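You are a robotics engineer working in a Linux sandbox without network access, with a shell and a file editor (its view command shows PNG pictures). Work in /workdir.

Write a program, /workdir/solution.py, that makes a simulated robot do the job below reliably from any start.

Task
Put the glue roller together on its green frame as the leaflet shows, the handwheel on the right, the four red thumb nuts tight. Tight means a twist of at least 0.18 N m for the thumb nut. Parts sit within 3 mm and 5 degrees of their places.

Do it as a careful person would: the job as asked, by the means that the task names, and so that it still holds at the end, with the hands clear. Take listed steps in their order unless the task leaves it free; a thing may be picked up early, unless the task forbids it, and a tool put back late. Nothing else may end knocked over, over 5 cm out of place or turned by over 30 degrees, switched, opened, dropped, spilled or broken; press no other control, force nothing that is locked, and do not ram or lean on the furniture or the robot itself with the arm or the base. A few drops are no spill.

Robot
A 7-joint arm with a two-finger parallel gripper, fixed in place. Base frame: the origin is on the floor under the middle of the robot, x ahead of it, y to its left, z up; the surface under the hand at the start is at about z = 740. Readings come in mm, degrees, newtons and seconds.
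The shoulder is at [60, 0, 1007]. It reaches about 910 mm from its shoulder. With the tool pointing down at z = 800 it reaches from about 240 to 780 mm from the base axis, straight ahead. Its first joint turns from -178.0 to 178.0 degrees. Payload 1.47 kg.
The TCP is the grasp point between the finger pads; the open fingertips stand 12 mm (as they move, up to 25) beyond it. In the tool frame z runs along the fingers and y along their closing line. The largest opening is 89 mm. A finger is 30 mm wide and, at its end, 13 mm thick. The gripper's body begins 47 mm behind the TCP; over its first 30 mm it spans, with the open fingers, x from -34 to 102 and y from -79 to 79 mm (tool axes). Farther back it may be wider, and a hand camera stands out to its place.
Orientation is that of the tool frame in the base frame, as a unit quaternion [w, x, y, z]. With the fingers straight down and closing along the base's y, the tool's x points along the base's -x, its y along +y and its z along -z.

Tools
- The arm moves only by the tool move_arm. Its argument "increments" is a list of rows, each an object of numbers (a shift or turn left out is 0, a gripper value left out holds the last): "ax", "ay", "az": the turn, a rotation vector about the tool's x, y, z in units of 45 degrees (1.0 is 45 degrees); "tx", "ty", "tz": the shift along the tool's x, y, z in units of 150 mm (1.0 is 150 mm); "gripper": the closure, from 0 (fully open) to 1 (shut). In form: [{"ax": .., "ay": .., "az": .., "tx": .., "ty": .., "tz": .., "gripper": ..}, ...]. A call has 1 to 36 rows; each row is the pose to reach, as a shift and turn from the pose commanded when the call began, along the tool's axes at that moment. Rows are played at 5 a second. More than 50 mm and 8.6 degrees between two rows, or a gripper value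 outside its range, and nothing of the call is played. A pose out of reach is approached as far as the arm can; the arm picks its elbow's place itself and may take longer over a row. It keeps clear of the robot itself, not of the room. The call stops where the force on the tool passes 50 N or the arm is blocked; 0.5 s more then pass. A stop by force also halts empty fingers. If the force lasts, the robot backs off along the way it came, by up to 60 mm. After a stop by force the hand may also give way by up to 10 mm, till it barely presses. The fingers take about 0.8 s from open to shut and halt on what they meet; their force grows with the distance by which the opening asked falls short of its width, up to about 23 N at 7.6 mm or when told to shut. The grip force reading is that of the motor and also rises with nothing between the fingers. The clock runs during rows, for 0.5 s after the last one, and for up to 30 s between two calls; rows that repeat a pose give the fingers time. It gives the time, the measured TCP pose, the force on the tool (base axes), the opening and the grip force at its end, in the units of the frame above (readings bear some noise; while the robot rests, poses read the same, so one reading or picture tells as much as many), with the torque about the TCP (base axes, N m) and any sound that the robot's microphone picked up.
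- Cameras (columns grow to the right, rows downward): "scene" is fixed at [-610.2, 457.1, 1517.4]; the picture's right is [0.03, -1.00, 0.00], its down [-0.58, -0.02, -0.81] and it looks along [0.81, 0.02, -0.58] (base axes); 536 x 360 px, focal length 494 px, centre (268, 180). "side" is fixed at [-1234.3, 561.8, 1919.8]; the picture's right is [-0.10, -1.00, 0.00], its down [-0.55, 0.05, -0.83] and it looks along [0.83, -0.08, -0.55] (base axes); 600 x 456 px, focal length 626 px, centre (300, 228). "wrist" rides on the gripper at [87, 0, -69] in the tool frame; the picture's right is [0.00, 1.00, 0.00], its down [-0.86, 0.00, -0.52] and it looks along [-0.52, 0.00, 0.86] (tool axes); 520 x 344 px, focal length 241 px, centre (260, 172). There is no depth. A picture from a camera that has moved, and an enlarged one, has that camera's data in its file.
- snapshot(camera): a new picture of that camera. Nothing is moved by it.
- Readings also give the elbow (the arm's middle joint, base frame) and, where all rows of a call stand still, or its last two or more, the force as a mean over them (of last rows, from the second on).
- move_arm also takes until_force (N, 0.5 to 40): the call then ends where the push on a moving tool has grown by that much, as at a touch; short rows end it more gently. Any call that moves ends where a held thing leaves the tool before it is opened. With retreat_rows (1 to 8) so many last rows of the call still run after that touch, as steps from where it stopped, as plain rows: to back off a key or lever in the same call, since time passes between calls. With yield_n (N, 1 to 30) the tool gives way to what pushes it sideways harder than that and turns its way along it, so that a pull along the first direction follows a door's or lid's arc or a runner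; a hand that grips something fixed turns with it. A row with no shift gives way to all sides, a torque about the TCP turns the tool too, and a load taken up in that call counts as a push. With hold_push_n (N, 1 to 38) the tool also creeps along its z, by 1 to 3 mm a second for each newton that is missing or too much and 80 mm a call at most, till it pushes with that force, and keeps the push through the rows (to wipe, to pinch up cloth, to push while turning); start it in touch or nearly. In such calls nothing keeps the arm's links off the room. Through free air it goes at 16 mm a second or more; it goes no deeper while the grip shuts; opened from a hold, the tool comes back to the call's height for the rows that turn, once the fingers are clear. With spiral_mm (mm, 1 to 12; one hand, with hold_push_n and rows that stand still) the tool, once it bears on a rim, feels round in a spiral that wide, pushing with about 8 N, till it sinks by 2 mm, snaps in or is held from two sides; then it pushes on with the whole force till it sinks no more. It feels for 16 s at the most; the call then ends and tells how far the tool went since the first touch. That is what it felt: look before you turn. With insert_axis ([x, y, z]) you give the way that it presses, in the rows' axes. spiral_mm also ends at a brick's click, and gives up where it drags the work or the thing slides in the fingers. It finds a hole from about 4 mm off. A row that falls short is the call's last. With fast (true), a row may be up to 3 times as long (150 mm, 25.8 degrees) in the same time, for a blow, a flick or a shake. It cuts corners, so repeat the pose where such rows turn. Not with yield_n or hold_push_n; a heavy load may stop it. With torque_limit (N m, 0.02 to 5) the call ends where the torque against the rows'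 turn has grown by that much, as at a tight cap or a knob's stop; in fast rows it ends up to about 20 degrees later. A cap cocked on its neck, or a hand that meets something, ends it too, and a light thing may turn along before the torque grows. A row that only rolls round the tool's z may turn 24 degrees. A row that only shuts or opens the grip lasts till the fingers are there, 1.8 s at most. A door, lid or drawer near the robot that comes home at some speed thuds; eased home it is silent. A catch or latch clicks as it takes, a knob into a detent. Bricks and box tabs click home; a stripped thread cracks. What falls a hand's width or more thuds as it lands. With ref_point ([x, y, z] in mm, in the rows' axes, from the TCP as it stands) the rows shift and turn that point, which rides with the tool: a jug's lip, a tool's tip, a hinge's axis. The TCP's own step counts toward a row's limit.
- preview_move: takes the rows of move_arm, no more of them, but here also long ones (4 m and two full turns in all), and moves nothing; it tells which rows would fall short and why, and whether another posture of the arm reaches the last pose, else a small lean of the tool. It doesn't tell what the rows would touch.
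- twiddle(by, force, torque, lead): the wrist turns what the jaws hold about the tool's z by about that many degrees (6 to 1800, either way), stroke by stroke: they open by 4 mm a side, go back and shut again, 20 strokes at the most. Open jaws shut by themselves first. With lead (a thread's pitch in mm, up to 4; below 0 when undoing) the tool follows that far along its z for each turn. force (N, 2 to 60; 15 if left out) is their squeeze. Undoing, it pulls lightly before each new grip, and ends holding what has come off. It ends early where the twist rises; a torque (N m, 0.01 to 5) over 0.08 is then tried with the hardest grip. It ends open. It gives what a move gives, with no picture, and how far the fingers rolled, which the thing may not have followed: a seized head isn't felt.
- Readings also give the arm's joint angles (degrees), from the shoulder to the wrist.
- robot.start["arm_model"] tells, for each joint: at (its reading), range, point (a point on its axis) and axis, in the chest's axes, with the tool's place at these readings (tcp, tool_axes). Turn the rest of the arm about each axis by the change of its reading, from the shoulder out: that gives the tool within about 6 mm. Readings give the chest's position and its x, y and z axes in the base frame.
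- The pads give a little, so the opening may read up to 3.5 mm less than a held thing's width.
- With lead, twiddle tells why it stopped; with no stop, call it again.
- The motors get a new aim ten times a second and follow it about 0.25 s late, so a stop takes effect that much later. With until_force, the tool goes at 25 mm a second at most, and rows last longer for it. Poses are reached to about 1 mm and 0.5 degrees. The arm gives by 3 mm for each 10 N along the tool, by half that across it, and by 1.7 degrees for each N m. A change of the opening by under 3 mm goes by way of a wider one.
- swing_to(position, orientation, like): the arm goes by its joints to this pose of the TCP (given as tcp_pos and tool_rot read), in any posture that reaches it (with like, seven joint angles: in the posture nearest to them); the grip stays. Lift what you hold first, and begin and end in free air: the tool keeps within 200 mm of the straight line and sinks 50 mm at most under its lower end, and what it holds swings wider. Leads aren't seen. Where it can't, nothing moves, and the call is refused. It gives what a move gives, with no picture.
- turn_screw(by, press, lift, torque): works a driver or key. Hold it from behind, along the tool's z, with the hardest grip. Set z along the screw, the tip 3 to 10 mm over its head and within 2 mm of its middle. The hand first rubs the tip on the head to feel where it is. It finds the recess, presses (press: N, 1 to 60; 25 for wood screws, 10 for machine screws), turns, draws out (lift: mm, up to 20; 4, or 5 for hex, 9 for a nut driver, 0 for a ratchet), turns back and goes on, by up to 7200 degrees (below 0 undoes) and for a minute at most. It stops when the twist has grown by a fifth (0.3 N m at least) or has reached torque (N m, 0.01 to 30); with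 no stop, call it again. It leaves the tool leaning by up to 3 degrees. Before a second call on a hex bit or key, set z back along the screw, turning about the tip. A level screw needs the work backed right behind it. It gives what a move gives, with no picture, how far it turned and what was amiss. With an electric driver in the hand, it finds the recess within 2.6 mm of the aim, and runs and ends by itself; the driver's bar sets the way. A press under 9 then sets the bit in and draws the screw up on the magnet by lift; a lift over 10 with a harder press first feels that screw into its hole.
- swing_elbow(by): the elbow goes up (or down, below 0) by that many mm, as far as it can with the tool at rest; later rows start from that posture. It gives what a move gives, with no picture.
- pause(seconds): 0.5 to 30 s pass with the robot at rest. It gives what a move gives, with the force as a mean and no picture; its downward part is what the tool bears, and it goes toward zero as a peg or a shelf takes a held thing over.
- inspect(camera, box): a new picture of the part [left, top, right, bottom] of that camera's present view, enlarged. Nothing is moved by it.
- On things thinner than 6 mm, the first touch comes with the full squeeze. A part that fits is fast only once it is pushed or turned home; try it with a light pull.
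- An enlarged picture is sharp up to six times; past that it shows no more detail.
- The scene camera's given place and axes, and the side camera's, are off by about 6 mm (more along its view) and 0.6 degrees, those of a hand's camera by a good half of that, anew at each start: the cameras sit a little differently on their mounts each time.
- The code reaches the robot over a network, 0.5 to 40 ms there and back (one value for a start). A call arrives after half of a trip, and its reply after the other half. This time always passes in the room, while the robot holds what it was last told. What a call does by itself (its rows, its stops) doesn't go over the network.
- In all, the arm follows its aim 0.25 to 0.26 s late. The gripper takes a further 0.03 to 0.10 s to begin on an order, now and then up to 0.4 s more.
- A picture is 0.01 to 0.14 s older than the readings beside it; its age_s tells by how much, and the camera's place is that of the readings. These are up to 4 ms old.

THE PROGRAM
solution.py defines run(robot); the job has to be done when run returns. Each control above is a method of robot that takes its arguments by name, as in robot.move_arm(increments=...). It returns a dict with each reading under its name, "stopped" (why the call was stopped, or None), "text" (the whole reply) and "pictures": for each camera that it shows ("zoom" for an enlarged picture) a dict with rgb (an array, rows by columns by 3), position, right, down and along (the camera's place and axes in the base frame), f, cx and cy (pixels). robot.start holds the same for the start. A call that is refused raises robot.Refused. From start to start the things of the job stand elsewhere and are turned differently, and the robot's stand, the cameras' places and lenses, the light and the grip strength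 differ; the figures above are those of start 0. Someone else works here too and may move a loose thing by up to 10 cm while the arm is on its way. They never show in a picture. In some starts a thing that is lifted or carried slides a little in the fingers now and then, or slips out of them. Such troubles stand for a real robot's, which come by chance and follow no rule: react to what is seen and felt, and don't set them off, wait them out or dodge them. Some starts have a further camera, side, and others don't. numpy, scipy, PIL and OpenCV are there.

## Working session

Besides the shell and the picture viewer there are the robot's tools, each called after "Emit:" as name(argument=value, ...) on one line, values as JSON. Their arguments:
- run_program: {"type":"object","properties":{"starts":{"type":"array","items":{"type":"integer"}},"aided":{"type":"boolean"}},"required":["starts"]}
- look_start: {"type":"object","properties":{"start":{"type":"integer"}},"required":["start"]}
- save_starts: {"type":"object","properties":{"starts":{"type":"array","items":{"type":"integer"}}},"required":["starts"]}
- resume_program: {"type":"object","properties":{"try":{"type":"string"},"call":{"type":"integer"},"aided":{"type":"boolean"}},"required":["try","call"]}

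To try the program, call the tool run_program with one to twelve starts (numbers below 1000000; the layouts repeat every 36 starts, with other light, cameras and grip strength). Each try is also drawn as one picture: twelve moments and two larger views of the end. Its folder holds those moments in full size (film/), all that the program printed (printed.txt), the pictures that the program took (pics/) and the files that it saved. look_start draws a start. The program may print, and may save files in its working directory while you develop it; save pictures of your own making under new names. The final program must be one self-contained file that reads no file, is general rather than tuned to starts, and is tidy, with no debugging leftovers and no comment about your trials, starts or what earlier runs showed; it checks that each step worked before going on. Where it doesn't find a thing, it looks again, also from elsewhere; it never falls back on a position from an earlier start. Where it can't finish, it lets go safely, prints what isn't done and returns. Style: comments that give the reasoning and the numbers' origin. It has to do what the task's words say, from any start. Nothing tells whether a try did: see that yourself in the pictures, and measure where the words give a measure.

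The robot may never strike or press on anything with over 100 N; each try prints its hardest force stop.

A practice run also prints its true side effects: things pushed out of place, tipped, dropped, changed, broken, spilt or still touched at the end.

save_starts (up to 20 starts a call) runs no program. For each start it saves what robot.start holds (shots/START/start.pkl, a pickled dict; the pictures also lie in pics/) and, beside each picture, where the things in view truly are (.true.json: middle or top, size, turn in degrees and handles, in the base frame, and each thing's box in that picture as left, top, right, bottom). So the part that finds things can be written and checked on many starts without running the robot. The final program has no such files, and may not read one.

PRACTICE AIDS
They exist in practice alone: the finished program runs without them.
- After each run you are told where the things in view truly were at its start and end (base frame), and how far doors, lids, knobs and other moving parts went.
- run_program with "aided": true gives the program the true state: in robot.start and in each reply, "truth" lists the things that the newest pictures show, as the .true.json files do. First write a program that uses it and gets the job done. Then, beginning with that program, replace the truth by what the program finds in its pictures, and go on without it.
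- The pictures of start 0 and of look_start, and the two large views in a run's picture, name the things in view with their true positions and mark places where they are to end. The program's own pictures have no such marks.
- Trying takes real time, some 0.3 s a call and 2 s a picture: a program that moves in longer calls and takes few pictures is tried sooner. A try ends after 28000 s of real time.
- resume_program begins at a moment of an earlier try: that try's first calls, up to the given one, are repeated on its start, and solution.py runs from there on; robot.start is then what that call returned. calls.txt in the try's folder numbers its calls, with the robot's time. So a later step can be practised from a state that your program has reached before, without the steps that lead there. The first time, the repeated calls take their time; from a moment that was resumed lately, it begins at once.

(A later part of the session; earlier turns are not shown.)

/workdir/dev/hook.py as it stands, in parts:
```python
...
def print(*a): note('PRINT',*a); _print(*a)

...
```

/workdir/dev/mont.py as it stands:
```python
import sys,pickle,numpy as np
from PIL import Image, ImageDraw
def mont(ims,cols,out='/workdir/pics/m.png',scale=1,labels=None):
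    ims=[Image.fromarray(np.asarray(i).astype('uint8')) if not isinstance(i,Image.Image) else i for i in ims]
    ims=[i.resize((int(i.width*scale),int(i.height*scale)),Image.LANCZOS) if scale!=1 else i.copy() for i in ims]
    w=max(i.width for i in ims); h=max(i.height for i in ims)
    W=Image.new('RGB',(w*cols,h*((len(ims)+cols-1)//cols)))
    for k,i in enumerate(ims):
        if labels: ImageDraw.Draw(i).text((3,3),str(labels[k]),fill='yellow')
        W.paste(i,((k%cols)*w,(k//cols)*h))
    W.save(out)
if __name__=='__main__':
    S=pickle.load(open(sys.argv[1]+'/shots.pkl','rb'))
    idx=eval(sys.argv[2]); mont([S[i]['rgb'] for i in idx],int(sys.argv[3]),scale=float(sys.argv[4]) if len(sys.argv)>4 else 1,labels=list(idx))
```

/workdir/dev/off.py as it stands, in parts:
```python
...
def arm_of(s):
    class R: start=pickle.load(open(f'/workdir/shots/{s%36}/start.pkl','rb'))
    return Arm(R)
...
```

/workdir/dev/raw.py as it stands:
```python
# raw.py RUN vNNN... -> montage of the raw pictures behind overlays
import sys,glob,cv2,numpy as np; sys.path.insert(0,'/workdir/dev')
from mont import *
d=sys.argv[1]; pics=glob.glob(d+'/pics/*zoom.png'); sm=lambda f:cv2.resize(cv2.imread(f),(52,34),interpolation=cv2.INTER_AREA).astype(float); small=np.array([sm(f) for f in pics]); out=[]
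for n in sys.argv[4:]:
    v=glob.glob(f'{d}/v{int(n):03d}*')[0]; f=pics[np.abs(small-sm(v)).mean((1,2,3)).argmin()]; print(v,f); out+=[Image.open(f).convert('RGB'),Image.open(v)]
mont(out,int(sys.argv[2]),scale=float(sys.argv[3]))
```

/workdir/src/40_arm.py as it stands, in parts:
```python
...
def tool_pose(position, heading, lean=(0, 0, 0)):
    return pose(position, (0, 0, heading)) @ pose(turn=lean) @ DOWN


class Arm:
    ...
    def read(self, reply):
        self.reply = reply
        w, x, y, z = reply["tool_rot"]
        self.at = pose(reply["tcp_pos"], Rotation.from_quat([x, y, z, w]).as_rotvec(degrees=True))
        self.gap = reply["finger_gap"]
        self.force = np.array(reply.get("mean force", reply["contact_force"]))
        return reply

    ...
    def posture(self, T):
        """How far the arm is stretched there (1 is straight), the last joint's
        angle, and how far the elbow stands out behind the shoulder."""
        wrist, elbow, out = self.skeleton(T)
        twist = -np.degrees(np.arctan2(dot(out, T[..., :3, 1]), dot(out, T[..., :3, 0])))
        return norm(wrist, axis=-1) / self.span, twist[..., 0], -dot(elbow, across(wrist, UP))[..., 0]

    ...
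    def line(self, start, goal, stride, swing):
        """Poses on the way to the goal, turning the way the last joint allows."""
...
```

Emit:
run_program(starts=[74,79,83,87,52,94,96,98,101,66,107,92], aided=true)

```text
start 74: the program ran to its end; ended at 571 s after 228 calls; force stops 0; side effects: none; picture: runs/022_start74/film.png
truly, at the start (base frame, mm): steel glue roller middle [529.0, 388.0, 778.0], turned -90.0 degrees; rubber roller middle [616.0, 400.0, 778.0], turned -90.0 degrees; glue trough middle [699.0, 324.0, 754.0], turned -88.0 degrees; feed table middle [712.0, -345.0, 750.0], turned -17.0 degrees; orange wiper bar middle [730.0, 120.0, 765.0], turned -90.0 degrees; brass bearing block middle [703.0, -108.0, 750.0], turned 106.0 degrees; white spacer block middle [690.0, -24.0, 777.0], turned 19.0 degrees; black bearing block middle [580.0, -84.0, 751.0], turned -171.0 degrees; bridge bar middle [710.0, -215.0, 761.0], turned -90.0 degrees; brass bearing block middle [480.0, 125.0, 750.0], turned 94.0 degrees; white spacer block middle [466.0, -345.0, 777.0], turned -113.0 degrees; black bearing block middle [691.0, 101.0, 751.0], turned -144.0 degrees; bridge bar middle [710.0, -265.0, 761.0], turned -90.0 degrees; thumb nut middle [566.0, -35.0, 748.0], turned -91.0 degrees; thumb nut middle [607.0, -148.0, 748.0], turned 109.0 degrees; thumb nut middle [847.0, 101.0, 748.0], turned -161.0 degrees
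truly, at the end (base frame, mm): steel glue roller middle [529.0, 388.0, 778.0], turned -90.0 degrees; rubber roller middle [616.0, 400.0, 778.0], turned -90.0 degrees; glue trough middle [699.0, 324.0, 754.0], turned -88.0 degrees; feed table middle [712.0, -345.0, 750.0], turned -17.0 degrees; orange wiper bar middle [730.0, 120.0, 765.0], turned -90.0 degrees; brass bearing block middle [569.0, -366.0, 750.0], turned -120.0 degrees; white spacer block middle [690.0, -24.0, 777.0], turned 19.0 degrees; black bearing block middle [580.0, -84.0, 751.0], turned -171.0 degrees; bridge bar middle [710.0, -215.0, 761.0], turned -90.0 degrees; brass bearing block middle [610.0, 205.0, 780.0], turned 89.0 degrees; white spacer block middle [466.0, -345.0, 777.0], turned -113.0 degrees; black bearing block middle [691.0, 101.0, 751.0], turned -144.0 degrees; bridge bar middle [710.0, -265.0, 761.0], turned -90.0 degrees; thumb nut middle [566.0, -35.0, 748.0], turned -91.0 degrees; thumb nut middle [607.0, -148.0, 748.0], turned 109.0 degrees; thumb nut middle [847.0, 101.0, 748.0], turned -161.0 degrees
brass bearing block: the arm was stopped: stopped in row 8: the held thing left the tool; the commanded pose is now the measured one
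brass bearing block: the arm was stopped: stopped in row 9: the held thing left the tool; the commanded pose is now the measured one
brass bearing block: there is no room to take hold of the brass bearing block and seat it
brass bearing block: there is no room to take hold of the brass bearing block and seat it
brass bearing block: there is no room to take hold of the brass bearing block and seat it
brass bearing block: there is no room to take hold of the brass bearing block and seat it
brass bearing block: there is no room to take hold of the brass bearing block and seat it
brass bearing block: there is no room to take hold of the brass bearing block and seat it
Stopped: the brass bearing block could not be fitted. Not done: brass bearing block, glue trough, steel glue roller, feed table, orange wiper bar, white spacer block, white spacer block, rubber roller, black bearing block, black bearing block, bridge bar, bridge bar, thumb nut, thumb nut, thumb nut, thumb nut
{'aside': 74, 'swings': 0, 'back': 22} 704 {'move_arm': (135, 179), 'snapshot': (2, 1), 'inspect': (91, 39)}

start 79: the program ran to its end; ended at 630 s after 222 calls; force stops 0; side effects: none; picture: runs/022_start79/film.png
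truly, at the start (base frame, mm): steel glue roller middle [135.0, 543.0, 778.0], turned -45.0 degrees; rubber roller middle [188.0, 612.0, 778.0], turned -45.0 degrees; glue trough middle [270.0, 669.0, 754.0], turned -40.0 degrees; feed table middle [740.0, 68.0, 750.0], turned -130.0 degrees; orange wiper bar middle [467.0, 495.0, 765.0], turned -45.0 degrees; brass bearing block middle [234.0, 372.0, 750.0], turned -136.0 degrees; white spacer block middle [401.0, 222.0, 777.0], turned 71.0 degrees; black bearing block middle [485.0, 283.0, 751.0], turned 111.0 degrees; bridge bar middle [689.0, 244.0, 761.0], turned -45.0 degrees; brass bearing block middle [462.0, 174.0, 750.0], turned -124.0 degrees; white spacer block middle [595.0, 234.0, 777.0], turned -113.0 degrees; black bearing block middle [597.0, 444.0, 751.0], turned -107.0 degrees; bridge bar middle [725.0, 208.0, 761.0], turned -45.0 degrees; thumb nut middle [537.0, 390.0, 748.0], turned 20.0 degrees; thumb nut middle [521.0, 243.0, 748.0], turned 26.0 degrees; thumb nut middle [634.0, 366.0, 748.0], turned 64.0 degrees
truly, at the end (base frame, mm): steel glue roller middle [135.0, 543.0, 778.0], turned -45.0 degrees; rubber roller middle [188.0, 612.0, 778.0], turned -45.0 degrees; glue trough middle [270.0, 669.0, 754.0], turned -40.0 degrees; feed table middle [740.0, 68.0, 750.0], turned -130.0 degrees; orange wiper bar middle [467.0, 495.0, 765.0], turned -45.0 degrees; brass bearing block middle [491.0, 296.0, 750.0], turned -159.0 degrees; white spacer block middle [401.0, 222.0, 777.0], turned 71.0 degrees; black bearing block middle [457.0, 274.0, 751.0], turned 51.0 degrees; bridge bar middle [689.0, 244.0, 761.0], turned -45.0 degrees; brass bearing block middle [322.0, 470.0, 780.0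], turned -45.0 degrees; white spacer block middle [595.0, 234.0, 777.0], turned -113.0 degrees; black bearing block middle [597.0, 444.0, 751.0], turned -107.0 degrees; bridge bar middle [725.0, 208.0, 761.0], turned -45.0 degrees; thumb nut middle [537.0, 390.0, 748.0], turned 20.0 degrees; thumb nut middle [521.0, 243.0, 748.0], turned 26.0 degrees; thumb nut middle [634.0, 366.0, 748.0], turned 64.0 degrees
brass bearing block: the arm was stopped: stopped in row 8: the held thing left the tool; the commanded pose is now the measured one
brass bearing block: there is no room to take hold of the brass bearing block and seat it
brass bearing block: there is no room to take hold of the brass bearing block and seat it
brass bearing block: there is no room to take hold of the brass bearing block and seat it
brass bearing block: there is no room to take hold of the brass bearing block and seat it
brass bearing block: there is no room to take hold of the brass bearing block and seat it
brass bearing block: there is no room to take hold of the brass bearing block and seat it
brass bearing block: there is no room to take hold of the brass bearing block and seat it
Stopped: the brass bearing block could not be fitted. Not done: brass bearing block, glue trough, steel glue roller, feed table, orange wiper bar, white spacer block, white spacer block, rubber roller, black bearing block, black bearing block, bridge bar, bridge bar, thumb nut, thumb nut, thumb nut, thumb nut
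{'aside': 127, 'swings': 2, 'back': 76} 936 {'move_arm': (121, 187), 'snapshot': (2, 1), 'inspect': (97, 42), 'swing_elbow': (2, 1)}

start 83: the program ran to its end; ended at 3741 s after 1492 calls; force stops 0; side effects: none; picture: runs/022_start83/film.png
truly, at the start (base frame, mm): steel glue roller middle [135.0, 613.0, 778.0], turned -45.0 degrees; rubber roller middle [188.0, 683.0, 778.0], turned -45.0 degrees; glue trough middle [186.0, 805.0, 754.0], turned 134.0 degrees; feed table middle [708.0, 134.0, 760.0], turned 157.0 degrees; orange wiper bar middle [467.0, 566.0, 765.0], turned -45.0 degrees; brass bearing block middle [711.0, 460.0, 750.0], turned -92.0 degrees; white spacer block middle [487.0, 339.0, 777.0], turned 58.0 degrees; black bearing block middle [510.0, 277.0, 751.0], turned 17.0 degrees; bridge bar middle [689.0, 315.0, 761.0], turned -45.0 degrees; brass bearing block middle [498.0, 188.0, 750.0], turned -137.0 degrees; white spacer block middle [443.0, 250.0, 777.0], turned -135.0 degrees; black bearing block middle [759.0, 416.0, 751.0], turned -157.0 degrees; bridge bar middle [725.0, 279.0, 761.0], turned -45.0 degrees; thumb nut middle [536.0, 454.0, 748.0], turned -115.0 degrees; thumb nut middle [593.0, 357.0, 748.0], turned 76.0 degrees; thumb nut middle [603.0, 472.0, 748.0], turned 60.0 degrees
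truly, at the end (base frame, mm): steel glue roller middle [390.0, 472.0, 789.0], turned -45.0 degrees; rubber roller middle [381.0, 481.0, 863.0], turned -45.0 degrees; glue trough middle [382.0, 480.0, 766.0], turned -45.0 degrees; feed table middle [326.0, 424.0, 816.0], turned -45.0 degrees; orange wiper bar middle [402.0, 500.0, 803.0], turned -45.0 degrees; brass bearing block middle [442.0, 420.0, 780.0], turned -45.0 degrees; white spacer block middle [322.0, 541.0, 826.0], turned 135.0 degrees; black bearing block middle [322.0, 541.0, 874.0], turned -45.0 degrees; bridge bar middle [442.0, 420.0, 889.0], turned -46.0 degrees; brass bearing block middle [322.0, 541.0, 780.0], turned -45.0 degrees; white spacer block middle [442.0, 421.0, 827.0], turned -45.0 degrees; black bearing block middle [442.0, 420.0, 874.0], turned 135.0 degrees; bridge bar middle [323.0, 540.0, 889.0], turned -45.0 degrees; thumb nut middle [419.0, 397.0, 902.0], turned 160.0 degrees; thumb nut middle [345.0, 564.0, 902.0], turned 34.0 degrees; thumb nut middle [465.0, 444.0, 902.0], turned -20.0 degrees
glue trough: the feed table is no longer where it was seen
glue trough: the glue trough has slid in the fingers too far to be seated
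glue trough: the fingers caught on the glue trough
black bearing block: the arm was stopped: stopped in row 6: the held thing left the tool; the commanded pose is now the measured one
black bearing block: the black bearing block sticks 15 mm above its seat
black bearing block: the black bearing block sticks 7 mm above its seat
black bearing block: the black bearing block sticks 15 mm above its seat
black bearing block: the black bearing block sticks 8 mm above its seat
black bearing block: the black bearing block sticks 14 mm above its seat
The glue roller is together; the thumb nuts bore 0.30, 0.30, 0.30, 0.30 N m.
{'aside': 212, 'swings': 21, 'back': 93} 1834 {'move_arm': (1222, 1117), 'snapshot': (2, 2), 'inspect': (231, 92), 'swing_elbow': (21, 9), 'twiddle': (16, 328)}

start 87: the program ran to its end; ended at 2918 s after 1096 calls; force stops 0; side effects: none; picture: runs/022_start87/film.png
truly, at the start (base frame, mm): steel glue roller middle [65.0, 613.0, 778.0], turned -45.0 degrees; rubber roller middle [117.0, 683.0, 778.0], turned -45.0 degrees; glue trough middle [200.0, 715.0, 754.0], turned -39.0 degrees; feed table middle [617.0, 482.0, 750.0], turned 141.0 degrees; orange wiper bar middle [396.0, 566.0, 765.0], turned -45.0 degrees; brass bearing block middle [474.0, 479.0, 750.0], turned 151.0 degrees; white spacer block middle [367.0, 298.0, 777.0], turned 19.0 degrees; bridge bar middle [619.0, 315.0, 761.0], turned -45.0 degrees; brass bearing block middle [476.0, 546.0, 750.0], turned 30.0 degrees; white spacer block middle [599.0, 58.0, 777.0], turned 177.0 degrees; black bearing block middle [480.0, 201.0, 751.0], turned -24.0 degrees; bridge bar middle [654.0, 279.0, 761.0], turned -45.0 degrees; thumb nut middle [553.0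, 396.0, 748.0], turned -142.0 degrees; thumb nut middle [544.0, 567.0, 748.0], turned -9.0 degrees; thumb nut middle [510.0, 365.0, 748.0], turned 3.0 degrees
truly, at the end (base frame, mm): steel glue roller middle [319.0, 473.0, 789.0], turned -45.0 degrees; rubber roller middle [311.0, 481.0, 863.0], turned -45.0 degrees; glue trough middle [312.0, 481.0, 766.0], turned -45.0 degrees; feed table middle [255.0, 425.0, 816.0], turned 135.0 degrees; orange wiper bar middle [331.0, 501.0, 803.0], turned -45.0 degrees; brass bearing block middle [251.0, 541.0, 780.0], turned 135.0 degrees; white spacer block middle [372.0, 421.0, 827.0], turned 135.0 degrees; black bearing block middle [251.0, 541.0, 874.0], turned 135.0 degrees; bridge bar middle [372.0, 420.0, 889.0], turned -45.0 degrees; brass bearing block middle [372.0, 421.0, 780.0], turned -45.0 degrees; white spacer block middle [251.0, 541.0, 827.0], turned 135.0 degrees; black bearing block middle [371.0, 421.0, 874.0], turned -45.0 degrees; bridge bar middle [252.0, 541.0, 889.0], turned -45.0 degrees; thumb nut middle [348.0, 397.0, 902.0], turned 94.0 degrees; thumb nut middle [228.0, 518.0, 902.0], turned 166.0 degrees; thumb nut middle [395.0, 444.0, 902.0], turned -141.0 degrees
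brass bearing block: there is no room to take hold of the brass bearing block and seat it
glue trough: the glue trough has slid in the fingers too far to be seated
glue trough: the glue trough has slid in the fingers too far to be seated
glue trough: something is in the place where the glue trough was to be put down
feed table: the fingers closed to 0 mm on the feed table, not 11
feed table: the feed table is not where it was seen
The glue roller is together; the thumb nuts bore 0.30, 0.30, 0.30, 0.30 N m.
{'aside': 111, 'swings': 4, 'back': 156} 1502 {'move_arm': (867, 818), 'snapshot': (2, 2), 'inspect': (207, 84), 'swing_elbow': (4, 2), 'twiddle': (16, 326)}

start 52: the program ran to its end; ended at 694 s after 339 calls; force stops 0; side effects: gr table on the floor; picture: runs/022_start52/film.png
truly, at the start (base frame, mm): steel glue roller middle [329.0, 688.0, 778.0], turned -90.0 degrees; rubber roller middle [416.0, 700.0, 778.0], turned -90.0 degrees; glue trough middle [490.0, 648.0, 754.0], turned -89.0 degrees; feed table middle [280.0, 25.0, 756.0], turned 95.0 degrees; orange wiper bar middle [530.0, 420.0, 765.0], turned -90.0 degrees; brass bearing block middle [488.0, 404.0, 750.0], turned 150.0 degrees; white spacer block middle [328.0, 270.0, 777.0], turned 94.0 degrees; black bearing block middle [574.0, 323.0, 751.0], turned -65.0 degrees; bridge bar middle [510.0, 85.0, 761.0], turned -90.0 degrees; brass bearing block middle [616.0, 419.0, 750.0], turned -34.0 degrees; white spacer block middle [635.0, 195.0, 777.0], turned 105.0 degrees; black bearing block middle [394.0, -58.0, 751.0], turned 64.0 degrees; bridge bar middle [510.0, 35.0, 761.0], turned -90.0 degrees; thumb nut middle [466.0, 237.0, 748.0], turned 17.0 degrees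; thumb nut middle [516.0, 196.0, 748.0], turned 72.0 degrees; thumb nut middle [635.0, 299.0, 748.0], turned 18.0 degrees
truly, at the end (base frame, mm): steel glue roller middle [411.0, 408.0, 789.0], turned -90.0 degrees; rubber roller middle [416.0, 700.0, 778.0], turned -90.0 degrees; glue trough middle [410.0, 420.0, 766.0], turned -90.0 degrees; feed table middle [-352.0, 491.0, 10.0], turned 173.0 degrees; orange wiper bar middle [530.0, 420.0, 765.0], turned -90.0 degrees; brass bearing block middle [410.0, 335.0, 780.0], turned 90.0 degrees; white spacer block middle [328.0, 270.0, 777.0], turned 94.0 degrees; black bearing block middle [574.0, 323.0, 751.0], turned -65.0 degrees; bridge bar middle [510.0, 85.0, 761.0], turned -90.0 degrees; brass bearing block middle [410.0, 505.0, 780.0], turned -90.0 degrees; white spacer block middle [635.0, 195.0, 777.0], turned 105.0 degrees; black bearing block middle [394.0, -58.0, 751.0], turned 64.0 degrees; bridge bar middle [510.0, 35.0, 761.0], turned -90.0 degrees; thumb nut middle [466.0, 237.0, 748.0], turned 17.0 degrees; thumb nut middle [516.0, 196.0, 748.0], turned 72.0 degrees; thumb nut middle [635.0, 299.0, 748.0], turned 18.0 degrees
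feed table: the arm was stopped: stopped in row 10: the held thing left the tool; the commanded pose is now the measured one
feed table: the camera can get to no place from which to look
feed table: the camera can get to no place from which to look
feed table: the camera can get to no place from which to look
feed table: the camera can get to no place from which to look
feed table: the camera can get to no place from which to look
feed table: the camera can get to no place from which to look
feed table: the camera can get to no place from which to look
Stopped: the feed table could not be fitted. Not done: feed table, orange wiper bar, white spacer block, white spacer block, rubber roller, black bearing block, black bearing block, bridge bar, bridge bar, thumb nut, thumb nut, thumb nut, thumb nut
{'aside': 129, 'swings': 6, 'back': 134} 533 {'move_arm': (257, 242), 'snapshot': (2, 1), 'inspect': (74, 33), 'swing_elbow': (6, 3)}

start 94: the program ran to its end; ended at 2854 s after 1054 calls; force stops 0; side effects: none; picture: runs/022_start94/film.png
truly, at the start (base frame, mm): steel glue roller middle [379.0, 238.0, 778.0], turned -90.0 degrees; rubber roller middle [466.0, 250.0, 778.0], turned -90.0 degrees; glue trough middle [548.0, 227.0, 754.0], turned -96.0 degrees; feed table middle [433.0, -267.0, 750.0], turned 87.0 degrees; orange wiper bar middle [580.0, -30.0, 765.0], turned -90.0 degrees; brass bearing block middle [339.0, -282.0, 750.0], turned 154.0 degrees; white spacer block middle [357.0, -184.0, 777.0], turned -177.0 degrees; black bearing block middle [624.0, -200.0, 751.0], turned -113.0 degrees; bridge bar middle [560.0, -365.0, 761.0], turned -90.0 degrees; brass bearing block middle [664.0, -353.0, 750.0], turned 44.0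 degrees; white spacer block middle [454.0, -158.0, 777.0], turned 67.0 degrees; black bearing block middle [550.0, -318.0, 751.0], turned 28.0 degrees; bridge bar middle [560.0, -415.0, 761.0], turned -90.0 degrees; thumb nut middle [510.0, -156.0, 748.0], turned -24.0 degrees; thumb nut middle [532.0, -236.0, 748.0], turned -87.0 degrees; thumb nut middle [566.0, -182.0, 748.0], turned -45.0 degrees
truly, at the end (base frame, mm): steel glue roller middle [459.0, -42.0, 789.0], turned -90.0 degrees; rubber roller middle [459.0, -30.0, 863.0], turned 90.0 degrees; glue trough middle [459.0, -30.0, 766.0], turned 90.0 degrees; feed table middle [381.0, -30.0, 816.0], turned 90.0 degrees; orange wiper bar middle [489.0, -29.0, 803.0], turned -90.0 degrees; brass bearing block middle [460.0, 55.0, 780.0], turned -90.0 degrees; white spacer block middle [460.0, -115.0, 827.0], turned -90.0 degrees; black bearing block middle [460.0, 55.0, 874.0], turned -90.0 degrees; bridge bar middle [459.0, -115.0, 889.0], turned -90.0 degrees; brass bearing block middle [460.0, -115.0, 780.0], turned 90.0 degrees; white spacer block middle [460.0, 55.0, 826.0], turned -90.0 degrees; black bearing block middle [460.0, -115.0, 874.0], turned 90.0 degrees; bridge bar middle [459.0, 54.0, 889.0], turned -91.0 degrees; thumb nut middle [493.0, -115.0, 902.0], turned -33.0 degrees; thumb nut middle [427.0, -115.0, 902.0], turned -153.0 degrees; thumb nut middle [427.0, 55.0, 902.0], turned -65.0 degrees
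brass bearing block: the arm was stopped: stopped in row 1: the held thing left the tool; the commanded pose is now the measured one
brass bearing block: the arm was stopped: stopped in row 9: the held thing left the tool; the commanded pose is now the measured one
thumb nut: the fingers closed to 0 mm on the thumb nut, not 26
thumb nut: the thumb nut is not where it was seen
The glue roller is together; the thumb nuts bore 0.30, 0.30, 0.30, 0.30 N m.
{'aside': 176, 'swings': 9, 'back': 133} 1573 {'move_arm': (809, 814), 'snapshot': (2, 2), 'inspect': (218, 91), 'swing_elbow': (9, 5), 'twiddle': (16, 323)}

start 96: the program ran to its end; ended at 1251 s after 594 calls; force stops 0; side effects: none; picture: runs/022_start96/film.png
truly, at the start (base frame, mm): steel glue roller middle [29.0, 507.0, 778.0], turned -45.0 degrees; rubber roller middle [82.0, 577.0, 778.0], turned -45.0 degrees; glue trough middle [163.0, 641.0, 754.0], turned -46.0 degrees; feed table middle [575.0, 12.0, 760.0], turned 149.0 degrees; orange wiper bar middle [361.0, 460.0, 765.0], turned -45.0 degrees; brass bearing block middle [467.0, 296.0, 750.0], turned -8.0 degrees; white spacer block middle [719.0, 126.0, 777.0], turned 15.0 degrees; black bearing block middle [501.0, -28.0, 751.0], turned -94.0 degrees; bridge bar middle [583.0, 208.0, 761.0], turned -45.0 degrees; brass bearing block middle [386.0, 539.0, 750.0], turned -173.0 degrees; white spacer block middle [374.0, 197.0, 777.0], turned -23.0 degrees; black bearing block middle [571.0, 294.0, 751.0], turned 125.0 degrees; bridge bar middle [619.0, 173.0, 761.0], turned -45.0 degrees; thumb nut middle [429.0, 357.0, 748.0], turned -146.0 degrees; thumb nut middle [433.0, 102.0, 748.0], turned 137.0 degrees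; thumb nut middle [514.0, 408.0, 748.0], turned -63.0 degrees
truly, at the end (base frame, mm): steel glue roller middle [33.0, 504.0, 778.0], turned -45.0 degrees; rubber roller middle [82.0, 577.0, 778.0], turned -45.0 degrees; glue trough middle [276.0, 375.0, 766.0], turned 135.0 degrees; feed table middle [575.0, 12.0, 760.0], turned 149.0 degrees; orange wiper bar middle [361.0, 460.0, 765.0], turned -45.0 degrees; brass bearing block middle [336.0, 315.0, 780.0], turned -45.0 degrees; white spacer block middle [719.0, 126.0, 777.0], turned 15.0 degrees; black bearing block middle [501.0, -28.0, 751.0], turned -94.0 degrees; bridge bar middle [583.0, 208.0, 761.0], turned -45.0 degrees; brass bearing block middle [216.0, 435.0, 780.0], turned -45.0 degrees; white spacer block middle [374.0, 197.0, 777.0], turned -23.0 degrees; black bearing block middle [571.0, 294.0, 751.0], turned 125.0 degrees; bridge bar middle [619.0, 173.0, 761.0], turned -45.0 degrees; thumb nut middle [429.0, 357.0, 748.0], turned -146.0 degrees; thumb nut middle [433.0, 102.0, 748.0], turned 137.0 degrees; thumb nut middle [514.0, 408.0, 748.0], turned -63.0 degrees
steel glue roller: the steel glue roller has slid in the fingers too far to be seated
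steel glue roller: the steel glue roller has slid in the fingers too far to be seated
steel glue roller: the steel glue roller has slid in the fingers too far to be seated
steel glue roller: the arm was stopped: stopped in row 9: the held thing left the tool; the commanded pose is now the measured one
steel glue roller: the steel glue roller is not where it was seen
steel glue roller: the steel glue roller is not where it was seen
steel glue roller: the steel glue roller is not where it was seen
steel glue roller: no steel glue roller is to be seen
Stopped: the steel glue roller could not be fitted. Not done: steel glue roller, feed table, orange wiper bar, white spacer block, white spacer block, rubber roller, black bearing block, black bearing block, bridge bar, bridge bar, thumb nut, thumb nut, thumb nut, thumb nut
{'aside': 134, 'swings': 25, 'back': 119} 1926 {'move_arm': (330, 361), 'snapshot': (2, 1), 'inspect': (237, 84), 'swing_elbow': (25, 11)}

start 98: the program ran to its end; ended at 691 s after 454 calls; force stops 0; side effects: none; picture: runs/022_start98/film.png
truly, at the start (base frame, mm): steel glue roller middle [135.0, 613.0, 778.0], turned -45.0 degrees; rubber roller middle [188.0, 683.0, 778.0], turned -45.0 degrees; glue trough middle [532.0, 616.0, 754.0], turned -79.0 degrees; feed table middle [629.0, 124.0, 767.0], turned 48.0 degrees; orange wiper bar middle [467.0, 566.0, 765.0], turned -45.0 degrees; brass bearing block middle [678.0, 496.0, 750.0], turned -93.0 degrees; white spacer block middle [515.0, 232.0, 777.0], turned 24.0 degrees; black bearing block middle [437.0, 315.0, 751.0], turned -99.0 degrees; bridge bar middle [689.0, 315.0, 761.0], turned -45.0 degrees; brass bearing block middle [538.0, 289.0, 750.0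], turned 127.0 degrees; white spacer block middle [490.0, 473.0, 777.0], turned 63.0 degrees; black bearing block middle [621.0, 427.0, 751.0], turned -48.0 degrees; bridge bar middle [721.0, 283.0, 761.0], turned -45.0 degrees; thumb nut middle [535.0, 443.0, 748.0], turned -143.0 degrees; thumb nut middle [545.0, 374.0, 748.0], turned 77.0 degrees; thumb nut middle [599.0, 465.0, 748.0], turned -59.0 degrees
truly, at the end (base frame, mm): steel glue roller middle [135.0, 613.0, 778.0], turned -45.0 degrees; rubber roller middle [188.0, 683.0, 778.0], turned -45.0 degrees; glue trough middle [532.0, 616.0, 754.0], turned -79.0 degrees; feed table middle [629.0, 124.0, 767.0], turned 48.0 degrees; orange wiper bar middle [467.0, 566.0, 765.0], turned -45.0 degrees; brass bearing block middle [322.0, 541.0, 780.0], turned -44.0 degrees; white spacer block middle [515.0, 232.0, 777.0], turned 24.0 degrees; black bearing block middle [437.0, 315.0, 751.0], turned -99.0 degrees; bridge bar middle [689.0, 315.0, 761.0], turned -45.0 degrees; brass bearing block middle [695.0, 43.0, 757.0], turned 135.0 degrees; white spacer block middle [490.0, 473.0, 777.0], turned 63.0 degrees; black bearing block middle [621.0, 427.0, 751.0], turned -48.0 degrees; bridge bar middle [721.0, 283.0, 761.0], turned -45.0 degrees; thumb nut middle [535.0, 443.0, 748.0], turned -143.0 degrees; thumb nut middle [545.0, 374.0, 748.0], turned 77.0 degrees; thumb nut middle [599.0, 465.0, 748.0], turned -59.0 degrees
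brass bearing block: the arm fell short of a pose
brass bearing block: the arm fell short of a pose
brass bearing block: the brass bearing block sticks 115 mm above its seat
brass bearing block: the arm was stopped: no headway
brass bearing block: the arm was stopped: no headway
brass bearing block: the arm was stopped: no headway
brass bearing block: the arm was stopped: no headway
brass bearing block: the arm was stopped: no headway
brass bearing block: the arm fell short of a pose
brass bearing block: the arm fell short of a pose
Stopped: the brass bearing block could not be fitted. Not done: brass bearing block, glue trough, steel glue roller, feed table, orange wiper bar, white spacer block, white spacer block, rubber roller, black bearing block, black bearing block, bridge bar, bridge bar, thumb nut, thumb nut, thumb nut, thumb nut
Could not take the hand clear: the arm fell short of a pose
{'aside': 129, 'swings': 7, 'back': 75} 513 {'move_arm': (390, 270), 'snapshot': (2, 1), 'inspect': (55, 28), 'swing_elbow': (7, 3)}

start 101: the program ran to its end; ended at 2591 s after 964 calls; force stops 0; side effects: none; picture: runs/022_start101/film.png
truly, at the start (base frame, mm): steel glue roller middle [29.0, 578.0, 778.0], turned -45.0 degrees; rubber roller middle [82.0, 648.0, 778.0], turned -45.0 degrees; glue trough middle [170.0, 672.0, 754.0], turned -43.0 degrees; feed table middle [557.0, 428.0, 758.0], turned -73.0 degrees; orange wiper bar middle [361.0, 530.0, 765.0], turned -45.0 degrees; brass bearing block middle [266.0, 607.0, 750.0], turned 172.0 degrees; white spacer block middle [378.0, 249.0, 777.0], turned -18.0 degrees; black bearing block middle [386.0, 153.0, 751.0], turned -167.0 degrees; bridge bar middle [583.0, 279.0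, 761.0], turned -45.0 degrees; brass bearing block middle [465.0, 239.0, 750.0], turned -5.0 degrees; white spacer block middle [346.0, 206.0, 777.0], turned 28.0 degrees; black bearing block middle [721.0, 245.0, 751.0], turned 35.0 degrees; bridge bar middle [619.0, 244.0, 761.0], turned -45.0 degrees; thumb nut middle [353.0, 321.0, 748.0], turned -146.0 degrees; thumb nut middle [423.0, 325.0, 748.0], turned -49.0 degrees; thumb nut middle [440.0, 522.0, 748.0], turned 116.0 degrees
truly, at the end (base frame, mm): steel glue roller middle [283.0, 438.0, 789.0], turned -45.0 degrees; rubber roller middle [276.0, 444.0, 863.0], turned -45.0 degrees; glue trough middle [276.0, 446.0, 766.0], turned -45.0 degrees; feed table middle [219.0, 389.0, 816.0], turned -45.0 degrees; orange wiper bar middle [296.0, 466.0, 803.0], turned -45.0 degrees; brass bearing block middle [336.0, 385.0, 780.0], turned 135.0 degrees; white spacer block middle [336.0, 385.0, 827.0], turned -45.0 degrees; black bearing block middle [336.0, 385.0, 874.0], turned 135.0 degrees; bridge bar middle [217.0, 505.0, 889.0], turned -45.0 degrees; brass bearing block middle [215.0, 506.0, 780.0], turned -45.0 degrees; white spacer block middle [216.0, 505.0, 827.0], turned -45.0 degrees; black bearing block middle [216.0, 505.0, 874.0], turned 135.0 degrees; bridge bar middle [336.0, 384.0, 889.0], turned -45.0 degrees; thumb nut middle [359.0, 409.0, 902.0], turned -142.0 degrees; thumb nut middle [239.0, 529.0, 902.0], turned -136.0 degrees; thumb nut middle [313.0, 362.0, 902.0], turned 105.0 degrees
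glue trough: the glue trough has slid in the fingers too far to be seated
The glue roller is together; the thumb nuts bore 0.30, 0.30, 0.30, 0.30 N m.
{'aside': 224, 'swings': 5, 'back': 106} 1421 {'move_arm': (758, 710), 'snapshot': (2, 1), 'inspect': (183, 78), 'swing_elbow': (5, 3), 'twiddle': (16, 359)}

start 66: the program ran to its end; ended at 823 s after 575 calls; force stops 0; side effects: none; picture: runs/022_start66/film.png
truly, at the start (base frame, mm): steel glue roller middle [-6.0, 613.0, 778.0], turned -45.0 degrees; rubber roller middle [47.0, 683.0, 778.0], turned -45.0 degrees; glue trough middle [141.0, 695.0, 754.0], turned -45.0 degrees; feed table middle [363.0, 368.0, 757.0], turned -33.0 degrees; orange wiper bar middle [325.0, 566.0, 765.0], turned -45.0 degrees; brass bearing block middle [357.0, 232.0, 750.0], turned -40.0 degrees; white spacer block middle [594.0, 207.0, 777.0], turned -8.0 degrees; black bearing block middle [312.0, 535.0, 751.0], turned 54.0 degrees; bridge bar middle [548.0, 315.0, 761.0], turned -45.0 degrees; brass bearing block middle [642.0, 399.0, 750.0], turned 144.0 degrees; white spacer block middle [512.0, 498.0, 777.0], turned 137.0 degrees; black bearing block middle [447.0, 255.0, 751.0], turned -1.0 degrees; bridge bar middle [583.0, 279.0, 761.0], turned -45.0 degrees; thumb nut middle [405.0, 407.0, 748.0], turned 41.0 degrees; thumb nut middle [448.0, 358.0, 748.0], turned 41.0 degrees; thumb nut middle [422.0, 573.0, 748.0], turned -81.0 degrees
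truly, at the end (base frame, mm): steel glue roller middle [-6.0, 613.0, 778.0], turned -45.0 degrees; rubber roller middle [47.0, 683.0, 778.0], turned -45.0 degrees; glue trough middle [141.0, 695.0, 754.0], turned -45.0 degrees; feed table middle [363.0, 368.0, 757.0], turned -33.0 degrees; orange wiper bar middle [325.0, 566.0, 765.0], turned -45.0 degrees; brass bearing block middle [180.0, 541.0, 780.0], turned -45.0 degrees; white spacer block middle [594.0, 207.0, 777.0], turned -8.0 degrees; black bearing block middle [312.0, 535.0, 751.0], turned 54.0 degrees; bridge bar middle [548.0, 315.0, 761.0], turned -45.0 degrees; brass bearing block middle [522.0, 211.0, 758.0], turned 46.0 degrees; white spacer block middle [512.0, 498.0, 777.0], turned 137.0 degrees; black bearing block middle [447.0, 255.0, 751.0], turned -1.0 degrees; bridge bar middle [583.0, 279.0, 761.0], turned -45.0 degrees; thumb nut middle [405.0, 407.0, 748.0], turned 41.0 degrees; thumb nut middle [448.0, 358.0, 748.0], turned 41.0 degrees; thumb nut middle [422.0, 573.0, 748.0], turned -81.0 degrees
brass bearing block: the brass bearing block sticks 100 mm above its seat
brass bearing block: the arm was stopped: stopped in row 16: the held thing left the tool; the commanded pose is now the measured one
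brass bearing block: no brass bearing block is to be seen
brass bearing block: no brass bearing block is to be seen
brass bearing block: no brass bearing block is to be seen
brass bearing block: no brass bearing block is to be seen
brass bearing block: no brass bearing block is to be seen
brass bearing block: no brass bearing block is to be seen
Stopped: the brass bearing block could not be fitted. Not done: brass bearing block, glue trough, steel glue roller, feed table, orange wiper bar, white spacer block, white spacer block, rubber roller, black bearing block, black bearing block, bridge bar, bridge bar, thumb nut, thumb nut, thumb nut, thumb nut
{'aside': 234, 'swings': 19, 'back': 106} 643 {'move_arm': (332, 290), 'snapshot': (2, 1), 'inspect': (222, 84), 'swing_elbow': (19, 10)}

start 107: the program ran to its end; ended at 66 s after 55 calls; force stops 0; side effects: none; picture: runs/022_start107/film.png
truly, at the start (base frame, mm): steel glue roller middle [29.0, 649.0, 778.0], turned -45.0 degrees; rubber roller middle [82.0, 718.0, 778.0], turned -45.0 degrees; glue trough middle [150.0, 759.0, 754.0], turned -41.0 degrees; feed table middle [643.0, 216.0, 755.0], turned 26.0 degrees; orange wiper bar middle [361.0, 601.0, 765.0], turned -45.0 degrees; brass bearing block middle [591.0, 518.0, 750.0], turned -91.0 degrees; white spacer block middle [489.0, 242.0, 777.0], turned -63.0 degrees; black bearing block middle [306.0, 337.0, 751.0], turned -92.0 degrees; bridge bar middle [583.0, 350.0, 761.0], turned -45.0 degrees; brass bearing block middle [341.0, 549.0, 750.0], turned -128.0 degrees; white spacer block middle [378.0, 367.0, 777.0], turned -100.0 degrees; black bearing block middle [463.0, 567.0, 751.0], turned 86.0 degrees; bridge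 bar middle [619.0, 315.0, 761.0], turned -45.0 degrees; thumb nut middle [395.0, 425.0, 748.0], turned 180.0 degrees; thumb nut middle [484.0, 368.0, 748.0], turned 95.0 degrees; thumb nut middle [423.0, 501.0, 748.0], turned -158.0 degrees
truly, at the end (base frame, mm): steel glue roller middle [29.0, 649.0, 778.0], turned -45.0 degrees; rubber roller middle [82.0, 718.0, 778.0], turned -45.0 degrees; glue trough middle [150.0, 759.0, 754.0], turned -41.0 degrees; feed table middle [643.0, 216.0, 755.0], turned 26.0 degrees; orange wiper bar middle [361.0, 601.0, 765.0], turned -45.0 degrees; brass bearing block middle [591.0, 518.0, 750.0], turned -91.0 degrees; white spacer block middle [489.0, 242.0, 777.0], turned -63.0 degrees; black bearing block middle [306.0, 337.0, 751.0], turned -92.0 degrees; bridge bar middle [583.0, 350.0, 761.0], turned -45.0 degrees; brass bearing block middle [341.0, 549.0, 750.0], turned -128.0 degrees; white spacer block middle [378.0, 367.0, 777.0], turned -100.0 degrees; black bearing block middle [463.0, 567.0, 751.0], turned 86.0 degrees; bridge bar middle [619.0, 315.0, 761.0], turned -45.0 degrees; thumb nut middle [395.0, 425.0, 748.0], turned 180.0 degrees; thumb nut middle [484.0, 368.0, 748.0], turned 95.0 degrees; thumb nut middle [423.0, 501.0, 748.0], turned -158.0 degrees
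Stopped: the green frame does not match its pictures. Not done: brass bearing block, brass bearing block, glue trough, steel glue roller, feed table, orange wiper bar, white spacer block, white spacer block, rubber roller, black bearing block, black bearing block, bridge bar, bridge bar, thumb nut, thumb nut, thumb nut, thumb nut
{'aside': 127, 'swings': 0, 'back': 88} 50 {'move_arm': (26, 28), 'snapshot': (2, 1), 'inspect': (27, 16)}

start 92: the program ran to its end; ended at 1429 s after 678 calls; force stops 0; side effects: none; picture: runs/022_start92/film.png
truly, at the start (base frame, mm): steel glue roller middle [-6.0, 543.0, 778.0], turned -45.0 degrees; rubber roller middle [47.0, 612.0, 778.0], turned -45.0 degrees; glue trough middle [126.0, 645.0, 754.0], turned -48.0 degrees; feed table middle [268.0, 212.0, 758.0], turned 120.0 degrees; orange wiper bar middle [325.0, 495.0, 765.0], turned -45.0 degrees; brass bearing block middle [571.0, 69.0, 750.0], turned -132.0 degrees; white spacer block middle [625.0, 95.0, 777.0], turned -136.0 degrees; black bearing block middle [494.0, 380.0, 751.0], turned -3.0 degrees; bridge bar middle [548.0, 244.0, 761.0], turned -45.0 degrees; brass bearing block middle [649.0, 180.0, 750.0], turned 179.0 degrees; white spacer block middle [412.0, 151.0, 777.0], turned -75.0 degrees; black bearing block middle [124.0, 317.0, 751.0], turned -124.0 degrees; bridge bar middle [583.0, 208.0, 761.0], turned -45.0 degrees; thumb nut middle [404.0, 357.0, 748.0], turned -114.0 degrees; thumb nut middle [420.0, 474.0, 748.0], turned -153.0 degrees; thumb nut middle [448.0, 308.0, 748.0], turned 66.0 degrees
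truly, at the end (base frame, mm): steel glue roller middle [-3.0, 541.0, 778.0], turned -45.0 degrees; rubber roller middle [47.0, 612.0, 778.0], turned -45.0 degrees; glue trough middle [240.0, 410.0, 766.0], turned 135.0 degrees; feed table middle [268.0, 212.0, 758.0], turned 120.0 degrees; orange wiper bar middle [325.0, 495.0, 765.0], turned -45.0 degrees; brass bearing block middle [301.0, 350.0, 780.0], turned 135.0 degrees; white spacer block middle [625.0, 95.0, 777.0], turned -136.0 degrees; black bearing block middle [494.0, 380.0, 751.0], turned -3.0 degrees; bridge bar middle [548.0, 244.0, 761.0], turned -45.0 degrees; brass bearing block middle [180.0, 470.0, 780.0], turned 135.0 degrees; white spacer block middle [412.0, 151.0, 777.0], turned -75.0 degrees; black bearing block middle [124.0, 317.0, 751.0], turned -124.0 degrees; bridge bar middle [583.0, 208.0, 761.0], turned -45.0 degrees; thumb nut middle [404.0, 357.0, 748.0], turned -114.0 degrees; thumb nut middle [420.0, 474.0, 748.0], turned -153.0 degrees; thumb nut middle [448.0, 308.0, 748.0], turned 66.0 degrees
steel glue roller: the steel glue roller has slid in the fingers too far to be seated
steel glue roller: the arm was stopped: stopped in row 9: the held thing left the tool; the commanded pose is now the measured one
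steel glue roller: the steel glue roller is not where it was seen
steel glue roller: no steel glue roller is to be seen
steel glue roller: the steel glue roller is not where it was seen
steel glue roller: no steel glue roller is to be seen
steel glue roller: the steel glue roller is not where it was seen
steel glue roller: no steel glue roller is to be seen
Stopped: the steel glue roller could not be fitted. Not done: steel glue roller, feed table, orange wiper bar, white spacer block, white spacer block, rubber roller, black bearing block, black bearing block, bridge bar, bridge bar, thumb nut, thumb nut, thumb nut, thumb nut
{'aside': 157, 'swings': 32, 'back': 117} 2281 {'move_arm': (380, 414), 'snapshot': (2, 2), 'inspect': (264, 89), 'swing_elbow': (32, 14)}
```

```bash
cd /workdir
L(){ grep -v '^#v\|^home \|^elbow' runs/$1/log.txt | sed 's/np.float64//g; s/the commanded pose is now the measured one//' | cut -c1-${2:-200}; }; echo 107; L 022_start107; echo 98; L 022_start98 420 | sed -n '8,40p'
```

```text
107
PRINT Stopped: the green frame does not match its pictures. Not done: brass bearing block, brass bearing block, glue trough, steel glue roller, feed table, orange wiper bar, white spacer block, white 
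98
GO FAILED the arm fell short of a pose from [677.47  27.87 859.3 ] ((224.97959059488926), array([-0.07, 56.59, -0.  ])) to [ 571.89  495.98 1007.87] ((0.0), array([  0. , -15.8,   0. ])) posture ((0.9749749349284202), array(-132.64), (-246.56517782729907)) at [584.3 425.5 984.1] ((-77.15839666281977), array([ 0.24, -5.08,  0.  ])) [46.5, 59.0, -24.3, 25.7, 16.0, 99.0, -67.3] [0.2 0.2 0.5] 27.3
PRINT brass bearing block: the arm fell short of a pose
examined brass bearing block [0.3, 0.7, -0.1, -0.0, -0.0, 0.2] 0.9 9 [198.3, 220.3, -0.2, 0.0, 0.0, 131.8]
plan brass bearing block aside 9.98 8 34
last look [-1.3, -0.2, 0.0, -0.0, -0.0, 0.1] 0.96
in hand [-6.7, -0.1, 6.8, 0.0, 11.8, 0.1] 0.93 2
GO FAILED the arm fell short of a pose from [603.55 246.51 853.1 ] ((164.92712454984368), array([ -0.06, -29.99,  -0.  ])) to [613.21 243.21 810.05] ((164.9772486267734), array([ -0.01, -41.8 ,  -0.  ])) posture ((1.0454323524913187), array(38.09), (-311.81156120140304)) at [604.6 243.1 834.1] ((164.82658247183159), array([  0.18, -34.84,   0.  ])) [16.6, 73.9, -2.1, 23.2, 20.4, 112.8, 33.5] [ 0.   0.  -0.5] 33.9
PRINT brass bearing block: the arm fell short of a pose
in hand [-0.6, -0.5, -0.2, -0.0, -0.3, -0.0] 0.92 1
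examined brass bearing block [-4.9, -2.2, -1.9, -0.1, 0.1, 0.3] 0.85 9 [256.3, 40.8, -1.9, -0.2, -0.1, 120.3]
plan brass bearing block seat 14.98 8 20
last look [0.2, -0.2, -0.0, -0.0, -0.0, -0.1] 0.76
in hand [-0.4, 0.3, 1.1, 0.0, 0.1, -0.0] 0.88 1
fall 35.59
homed [-0.08 -0.48  0.  ]
down [0.2, 0.3, 35.7, 0.0, -0.2, 0.1] [-2.81 -0.02  0.1 ]
seat [-0.1, 0.4, -0.1, -0.1, 0.4, 0.6] 0.98 2
== brass bearing block 346.3
checkpoint 1 call 169 real 357
examined brass bearing block [-3.6, -6.2, 18.0, 0.1, -179.6, -0.0] 0.84 9 [531.6, -80.0, 10.7, 90.0, 0.3, 0.3]
plan brass bearing block seat 16.75 8 20
last look [0.9, 0.0, 0.3, 0.0, -0.6, -0.0] 0.76
in hand [1.4, -0.1, 3.3, -0.0, -6.2, 0.2] 0.83 1
fall 42.99
homed [1.69 0.13 0.  ]
down [-1.2, -1.3, 118.4, 0.1, -0.1, 0.1] [-0.14  0.42  0.6 ]
down [-0.8, 0.0, 116.6, 0.1, -0.1, 0.1] [-0.28 -1.84 -1.3 ]
down [-0.2, 0.9, 115.4, 0.1, -0.1, 0.1] [-0.21 -0.92  0.5 ]
down [1.0, -1.0, 115.0, 0.1, -0.1, 0.1] [ 0.07  1.34 -1.2 ]
down [-2.9, 1.5, 115.4, 0.2, -0.1, 0.2] [ 0.07 -0.21  1.7 ]
down [1.3, -1.5, 115.3, 0.1, 0.0, 0.1] [ 2.26  1.42 -0.1 ]
down [0.8, 0.5, 115.4, -0.1, -0.2, 0.1] [1.27 0.   1.6 ]
PRINT brass bearing block: the brass bearing block sticks 115 mm above its seat
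```

```bash
cd /workdir && L(){ grep -v '^#v\|^home \|^elbow' runs/$1/log.txt | sed 's/np.float64//g; s/the commanded pose is now the measured one//' | cut -c1-${2:-200}; }; L 022_start98 420 | sed -n '1,7p;41,44p'; sed -n '60,72p' runs/022_start98/calls.txt | cut -c1-250; python3 - <<'E'
exec(open('/workdir/dev/off.py').read())
S=pickle.load(open('shots/26/start.pkl','rb')); m=S['arm_model']; print({k:np.round(v,1).tolist() for k,v in m.items() if k in('at','range','point')}); a=arm_of(98); print(a.span,a.hand_length,a.wrist_offset,a.shoulder)
for p,h,l in (([584.3,425.5,984.1],-77.16,-5.08),([604.6,243.1,834.1],164.8,-34.84)): print(a.posture(tool_pose(p,h,(0,l,0))))
A=tool_pose([677.47,27.87,859.3],224.98,(0,56.59,0)); B=tool_pose([571.89,495.98,1007.87],0,(0,-15.8,0))
a.reply['joint angles'][6]=a.posture(A)[1]
print(np.array(a.posture(np.array(a.line(A,B,40,8)))).T[:,:2].T)
E
```

```text
found 22 lacks [] [0.1, -0.7, 5.2, 0.1, -0.1, 0.3]
== brass bearing block 66.6
checkpoint 0 call 57 real 217
examined brass bearing block [0.8, 0.1, 20.0, -180.0, 0.6, -0.0] 0.91 9 [245.6, -25.6, 19.9, -13.3, -179.5, 0.0]
plan brass bearing block aside 12.47 8 20
last look [-0.2, 1.5, 0.0, -0.0, -0.0, -0.2] 0.93
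in hand [-0.6, 0.3, -0.8, 0.1, 3.4, 0.1] 0.88 1
in hand [-1.4, 0.5, 0.0, 0.1, 7.2, -0.1] 0.95 1
GO FAILED the arm was stopped: no headway from [565.7  27.2 969.3] ((225.33992120266106), array([ 0.25, 29.15, -0.  ])) to [593.03  59.07 968.46] ((150.0), array([ 0. , 14.2, -0. ])) posture ((0.7007827709164036), array(44.04), (-95.32486416941119)) at [553.2  34.4 976.9] ((-57.52926182388293), array([ 3.17, 23.72,  0.  ])) [-17.7, 55.9, 38.7, 42.9, 171.7, -95.4, 65.8] [ 0.1 -0.2 -1. ] 26.9
PRINT brass bearing block: the arm was stopped: no headway
GO FAILED the arm was stopped: no headway from [551.5  33.3 983.6] ((-57.42658188632396), array([ 3.82, 23.55, -0.  ])) to [652.66  65.69 879.84] ((150.0), array([ 0. , 14.2, -0. ])) posture ((0.7468753863738128), array(45.34), (-174.21094965163502)) at [541.7  32.9 982.6] ((-43.5161385361149), array([ 5.9 , 20.98, -0.  ])) [-16.6, 51.8, 33.6, 47.5, 174.2, -94.8, 51.3] [-1.   0.1  0.7] 27.1
60 103.9 s move_arm
61 105.2 s move_arm
62 105.2 s inspect
63 111.7 s move_arm
64 115.4 s move_arm
65 115.5 s inspect
66 115.5 s inspect
67 118.9 s move_arm
68 122.5 s move_arm
69 124.2 s move_arm
70 127.5 s move_arm
71 129.9 s move_arm
72 133.7 s move_arm
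{'at': [55.9, -25.1, -15.3, 109.2, -6.4, 95.1, -138.6], 'range': [[-175.0, 175.0], [-116.0, 118.0], [-175.0, 175.0], [-3.0, 181.0], [-175.0, 175.0], [-95.0, 178.0], [-175.0, 175.0]], 'point': [[60.0, 0.0, 0.0], [60.0, 0.0, 0.0], [-9.6, -102.8, 265.4], [27.6, -72.6, 286.9], [284.2, 142.0, 393.9], [284.2, 142.0, 393.9], [341.2, 192.2, 296.9]]}
648.9175811948104 246.79999999999998 76.02032622923952 [  60.1    0.  1006.8]
(np.float64(1.0013276209065485), array(-63.71), np.float64(-280.217495489812))
(np.float64(0.9984563630527836), array(37.23), np.float64(-294.77097274198195))
[[   0.67    0.67    0.68    0.72    0.75    0.77    0.73    0.67    0.65    0.66    0.68    0.71    0.74    0.76    0.79    0.82    0.85    0.87    0.89    0.91
     0.93    0.94    0.95    0.96    0.97    0.97    0.97    0.97    0.97    0.96    0.96    0.96    0.95    0.95    0.96    0.96    0.97    0.97]
 [-114.36 -108.19  -92.26  -54.81  -19.14    0.11    4.39   37.59   60.29   66.78   70.84   74.47   78.03   81.64   85.38   89.29   93.39   97.74  102.35  107.25
   112.45  117.95  123.75  129.81  136.09  142.55  149.12  155.77  162.48  169.26  176.15 -176.83 -169.66 -162.33 -154.87 -147.34 -139.87 -132.63]]
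```

```bash
cd /workdir && grep -H '^found' runs/02[012]*/log.txt | cut -c6-120; python3 dev/raw.py runs/022_start98 4 .9 0 1 2 3
```

```text
020_start42/log.txt:found 21 lacks ['thumb nut'] [-1.0, 1.7, -2.4, 0.3, -0.1, 0.3]
020_start52/log.txt:found 22 lacks [] [-5.8, -0.4, 5.4, -0.4, 0.4, 0.0]
021_start42/log.txt:found 22 lacks [] [-1.2, 1.7, -2.1, 0.3, -0.1, 0.2]
021_start43/log.txt:found 22 lacks [] [0.2, -0.3, 0.3, 0.2, 0.2, -0.0]
021_start52/log.txt:found 22 lacks [] [-5.6, 0.1, 4.8, -0.3, 0.3, 0.0]
021_start66/log.txt:found 22 lacks [] [-2.7, 1.2, -0.9, 0.1, -0.2, -0.1]
022_start101/log.txt:found 22 lacks [] [-1.8, -1.3, 1.2, -0.2, -0.3, -0.0]
022_start52/log.txt:found 22 lacks [] [-5.8, -0.5, 5.7, -0.3, 0.4, 0.0]
022_start66/log.txt:found 22 lacks [] [-2.6, 0.8, -0.2, 0.1, -0.2, -0.1]
022_start74/log.txt:found 22 lacks [] [0.1, -0.7, -1.8, -0.5, 0.3, -0.1]
022_start79/log.txt:found 22 lacks [] [-1.3, -1.6, -7.8, -0.1, -0.1, -0.2]
022_start83/log.txt:found 22 lacks [] [2.1, 0.4, -0.3, 0.1, -0.0, -0.1]
022_start87/log.txt:found 22 lacks [] [1.0, -0.2, -2.9, -0.0, 0.0, -0.1]
022_start92/log.txt:found 22 lacks [] [0.7, 0.7, 1.8, -0.3, 0.1, 0.1]
022_start94/log.txt:found 22 lacks [] [-0.5, -2.4, 0.6, -0.1, -0.1, 0.2]
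022_start96/log.txt:found 22 lacks [] [0.6, 2.5, -2.2, -0.1, -0.2, 0.1]
022_start98/log.txt:found 22 lacks [] [0.1, -0.7, 5.2, 0.1, -0.1, 0.3]
runs/022_start98/v000_examine.jpg runs/022_start98/pics/075_zoom.png
runs/022_start98/v001_last.jpg runs/022_start98/pics/079_zoom.png
runs/022_start98/v002_hold.jpg runs/022_start98/pics/089_zoom.png
runs/022_start98/v003_examine.jpg runs/022_start98/pics/125_zoom.png
```

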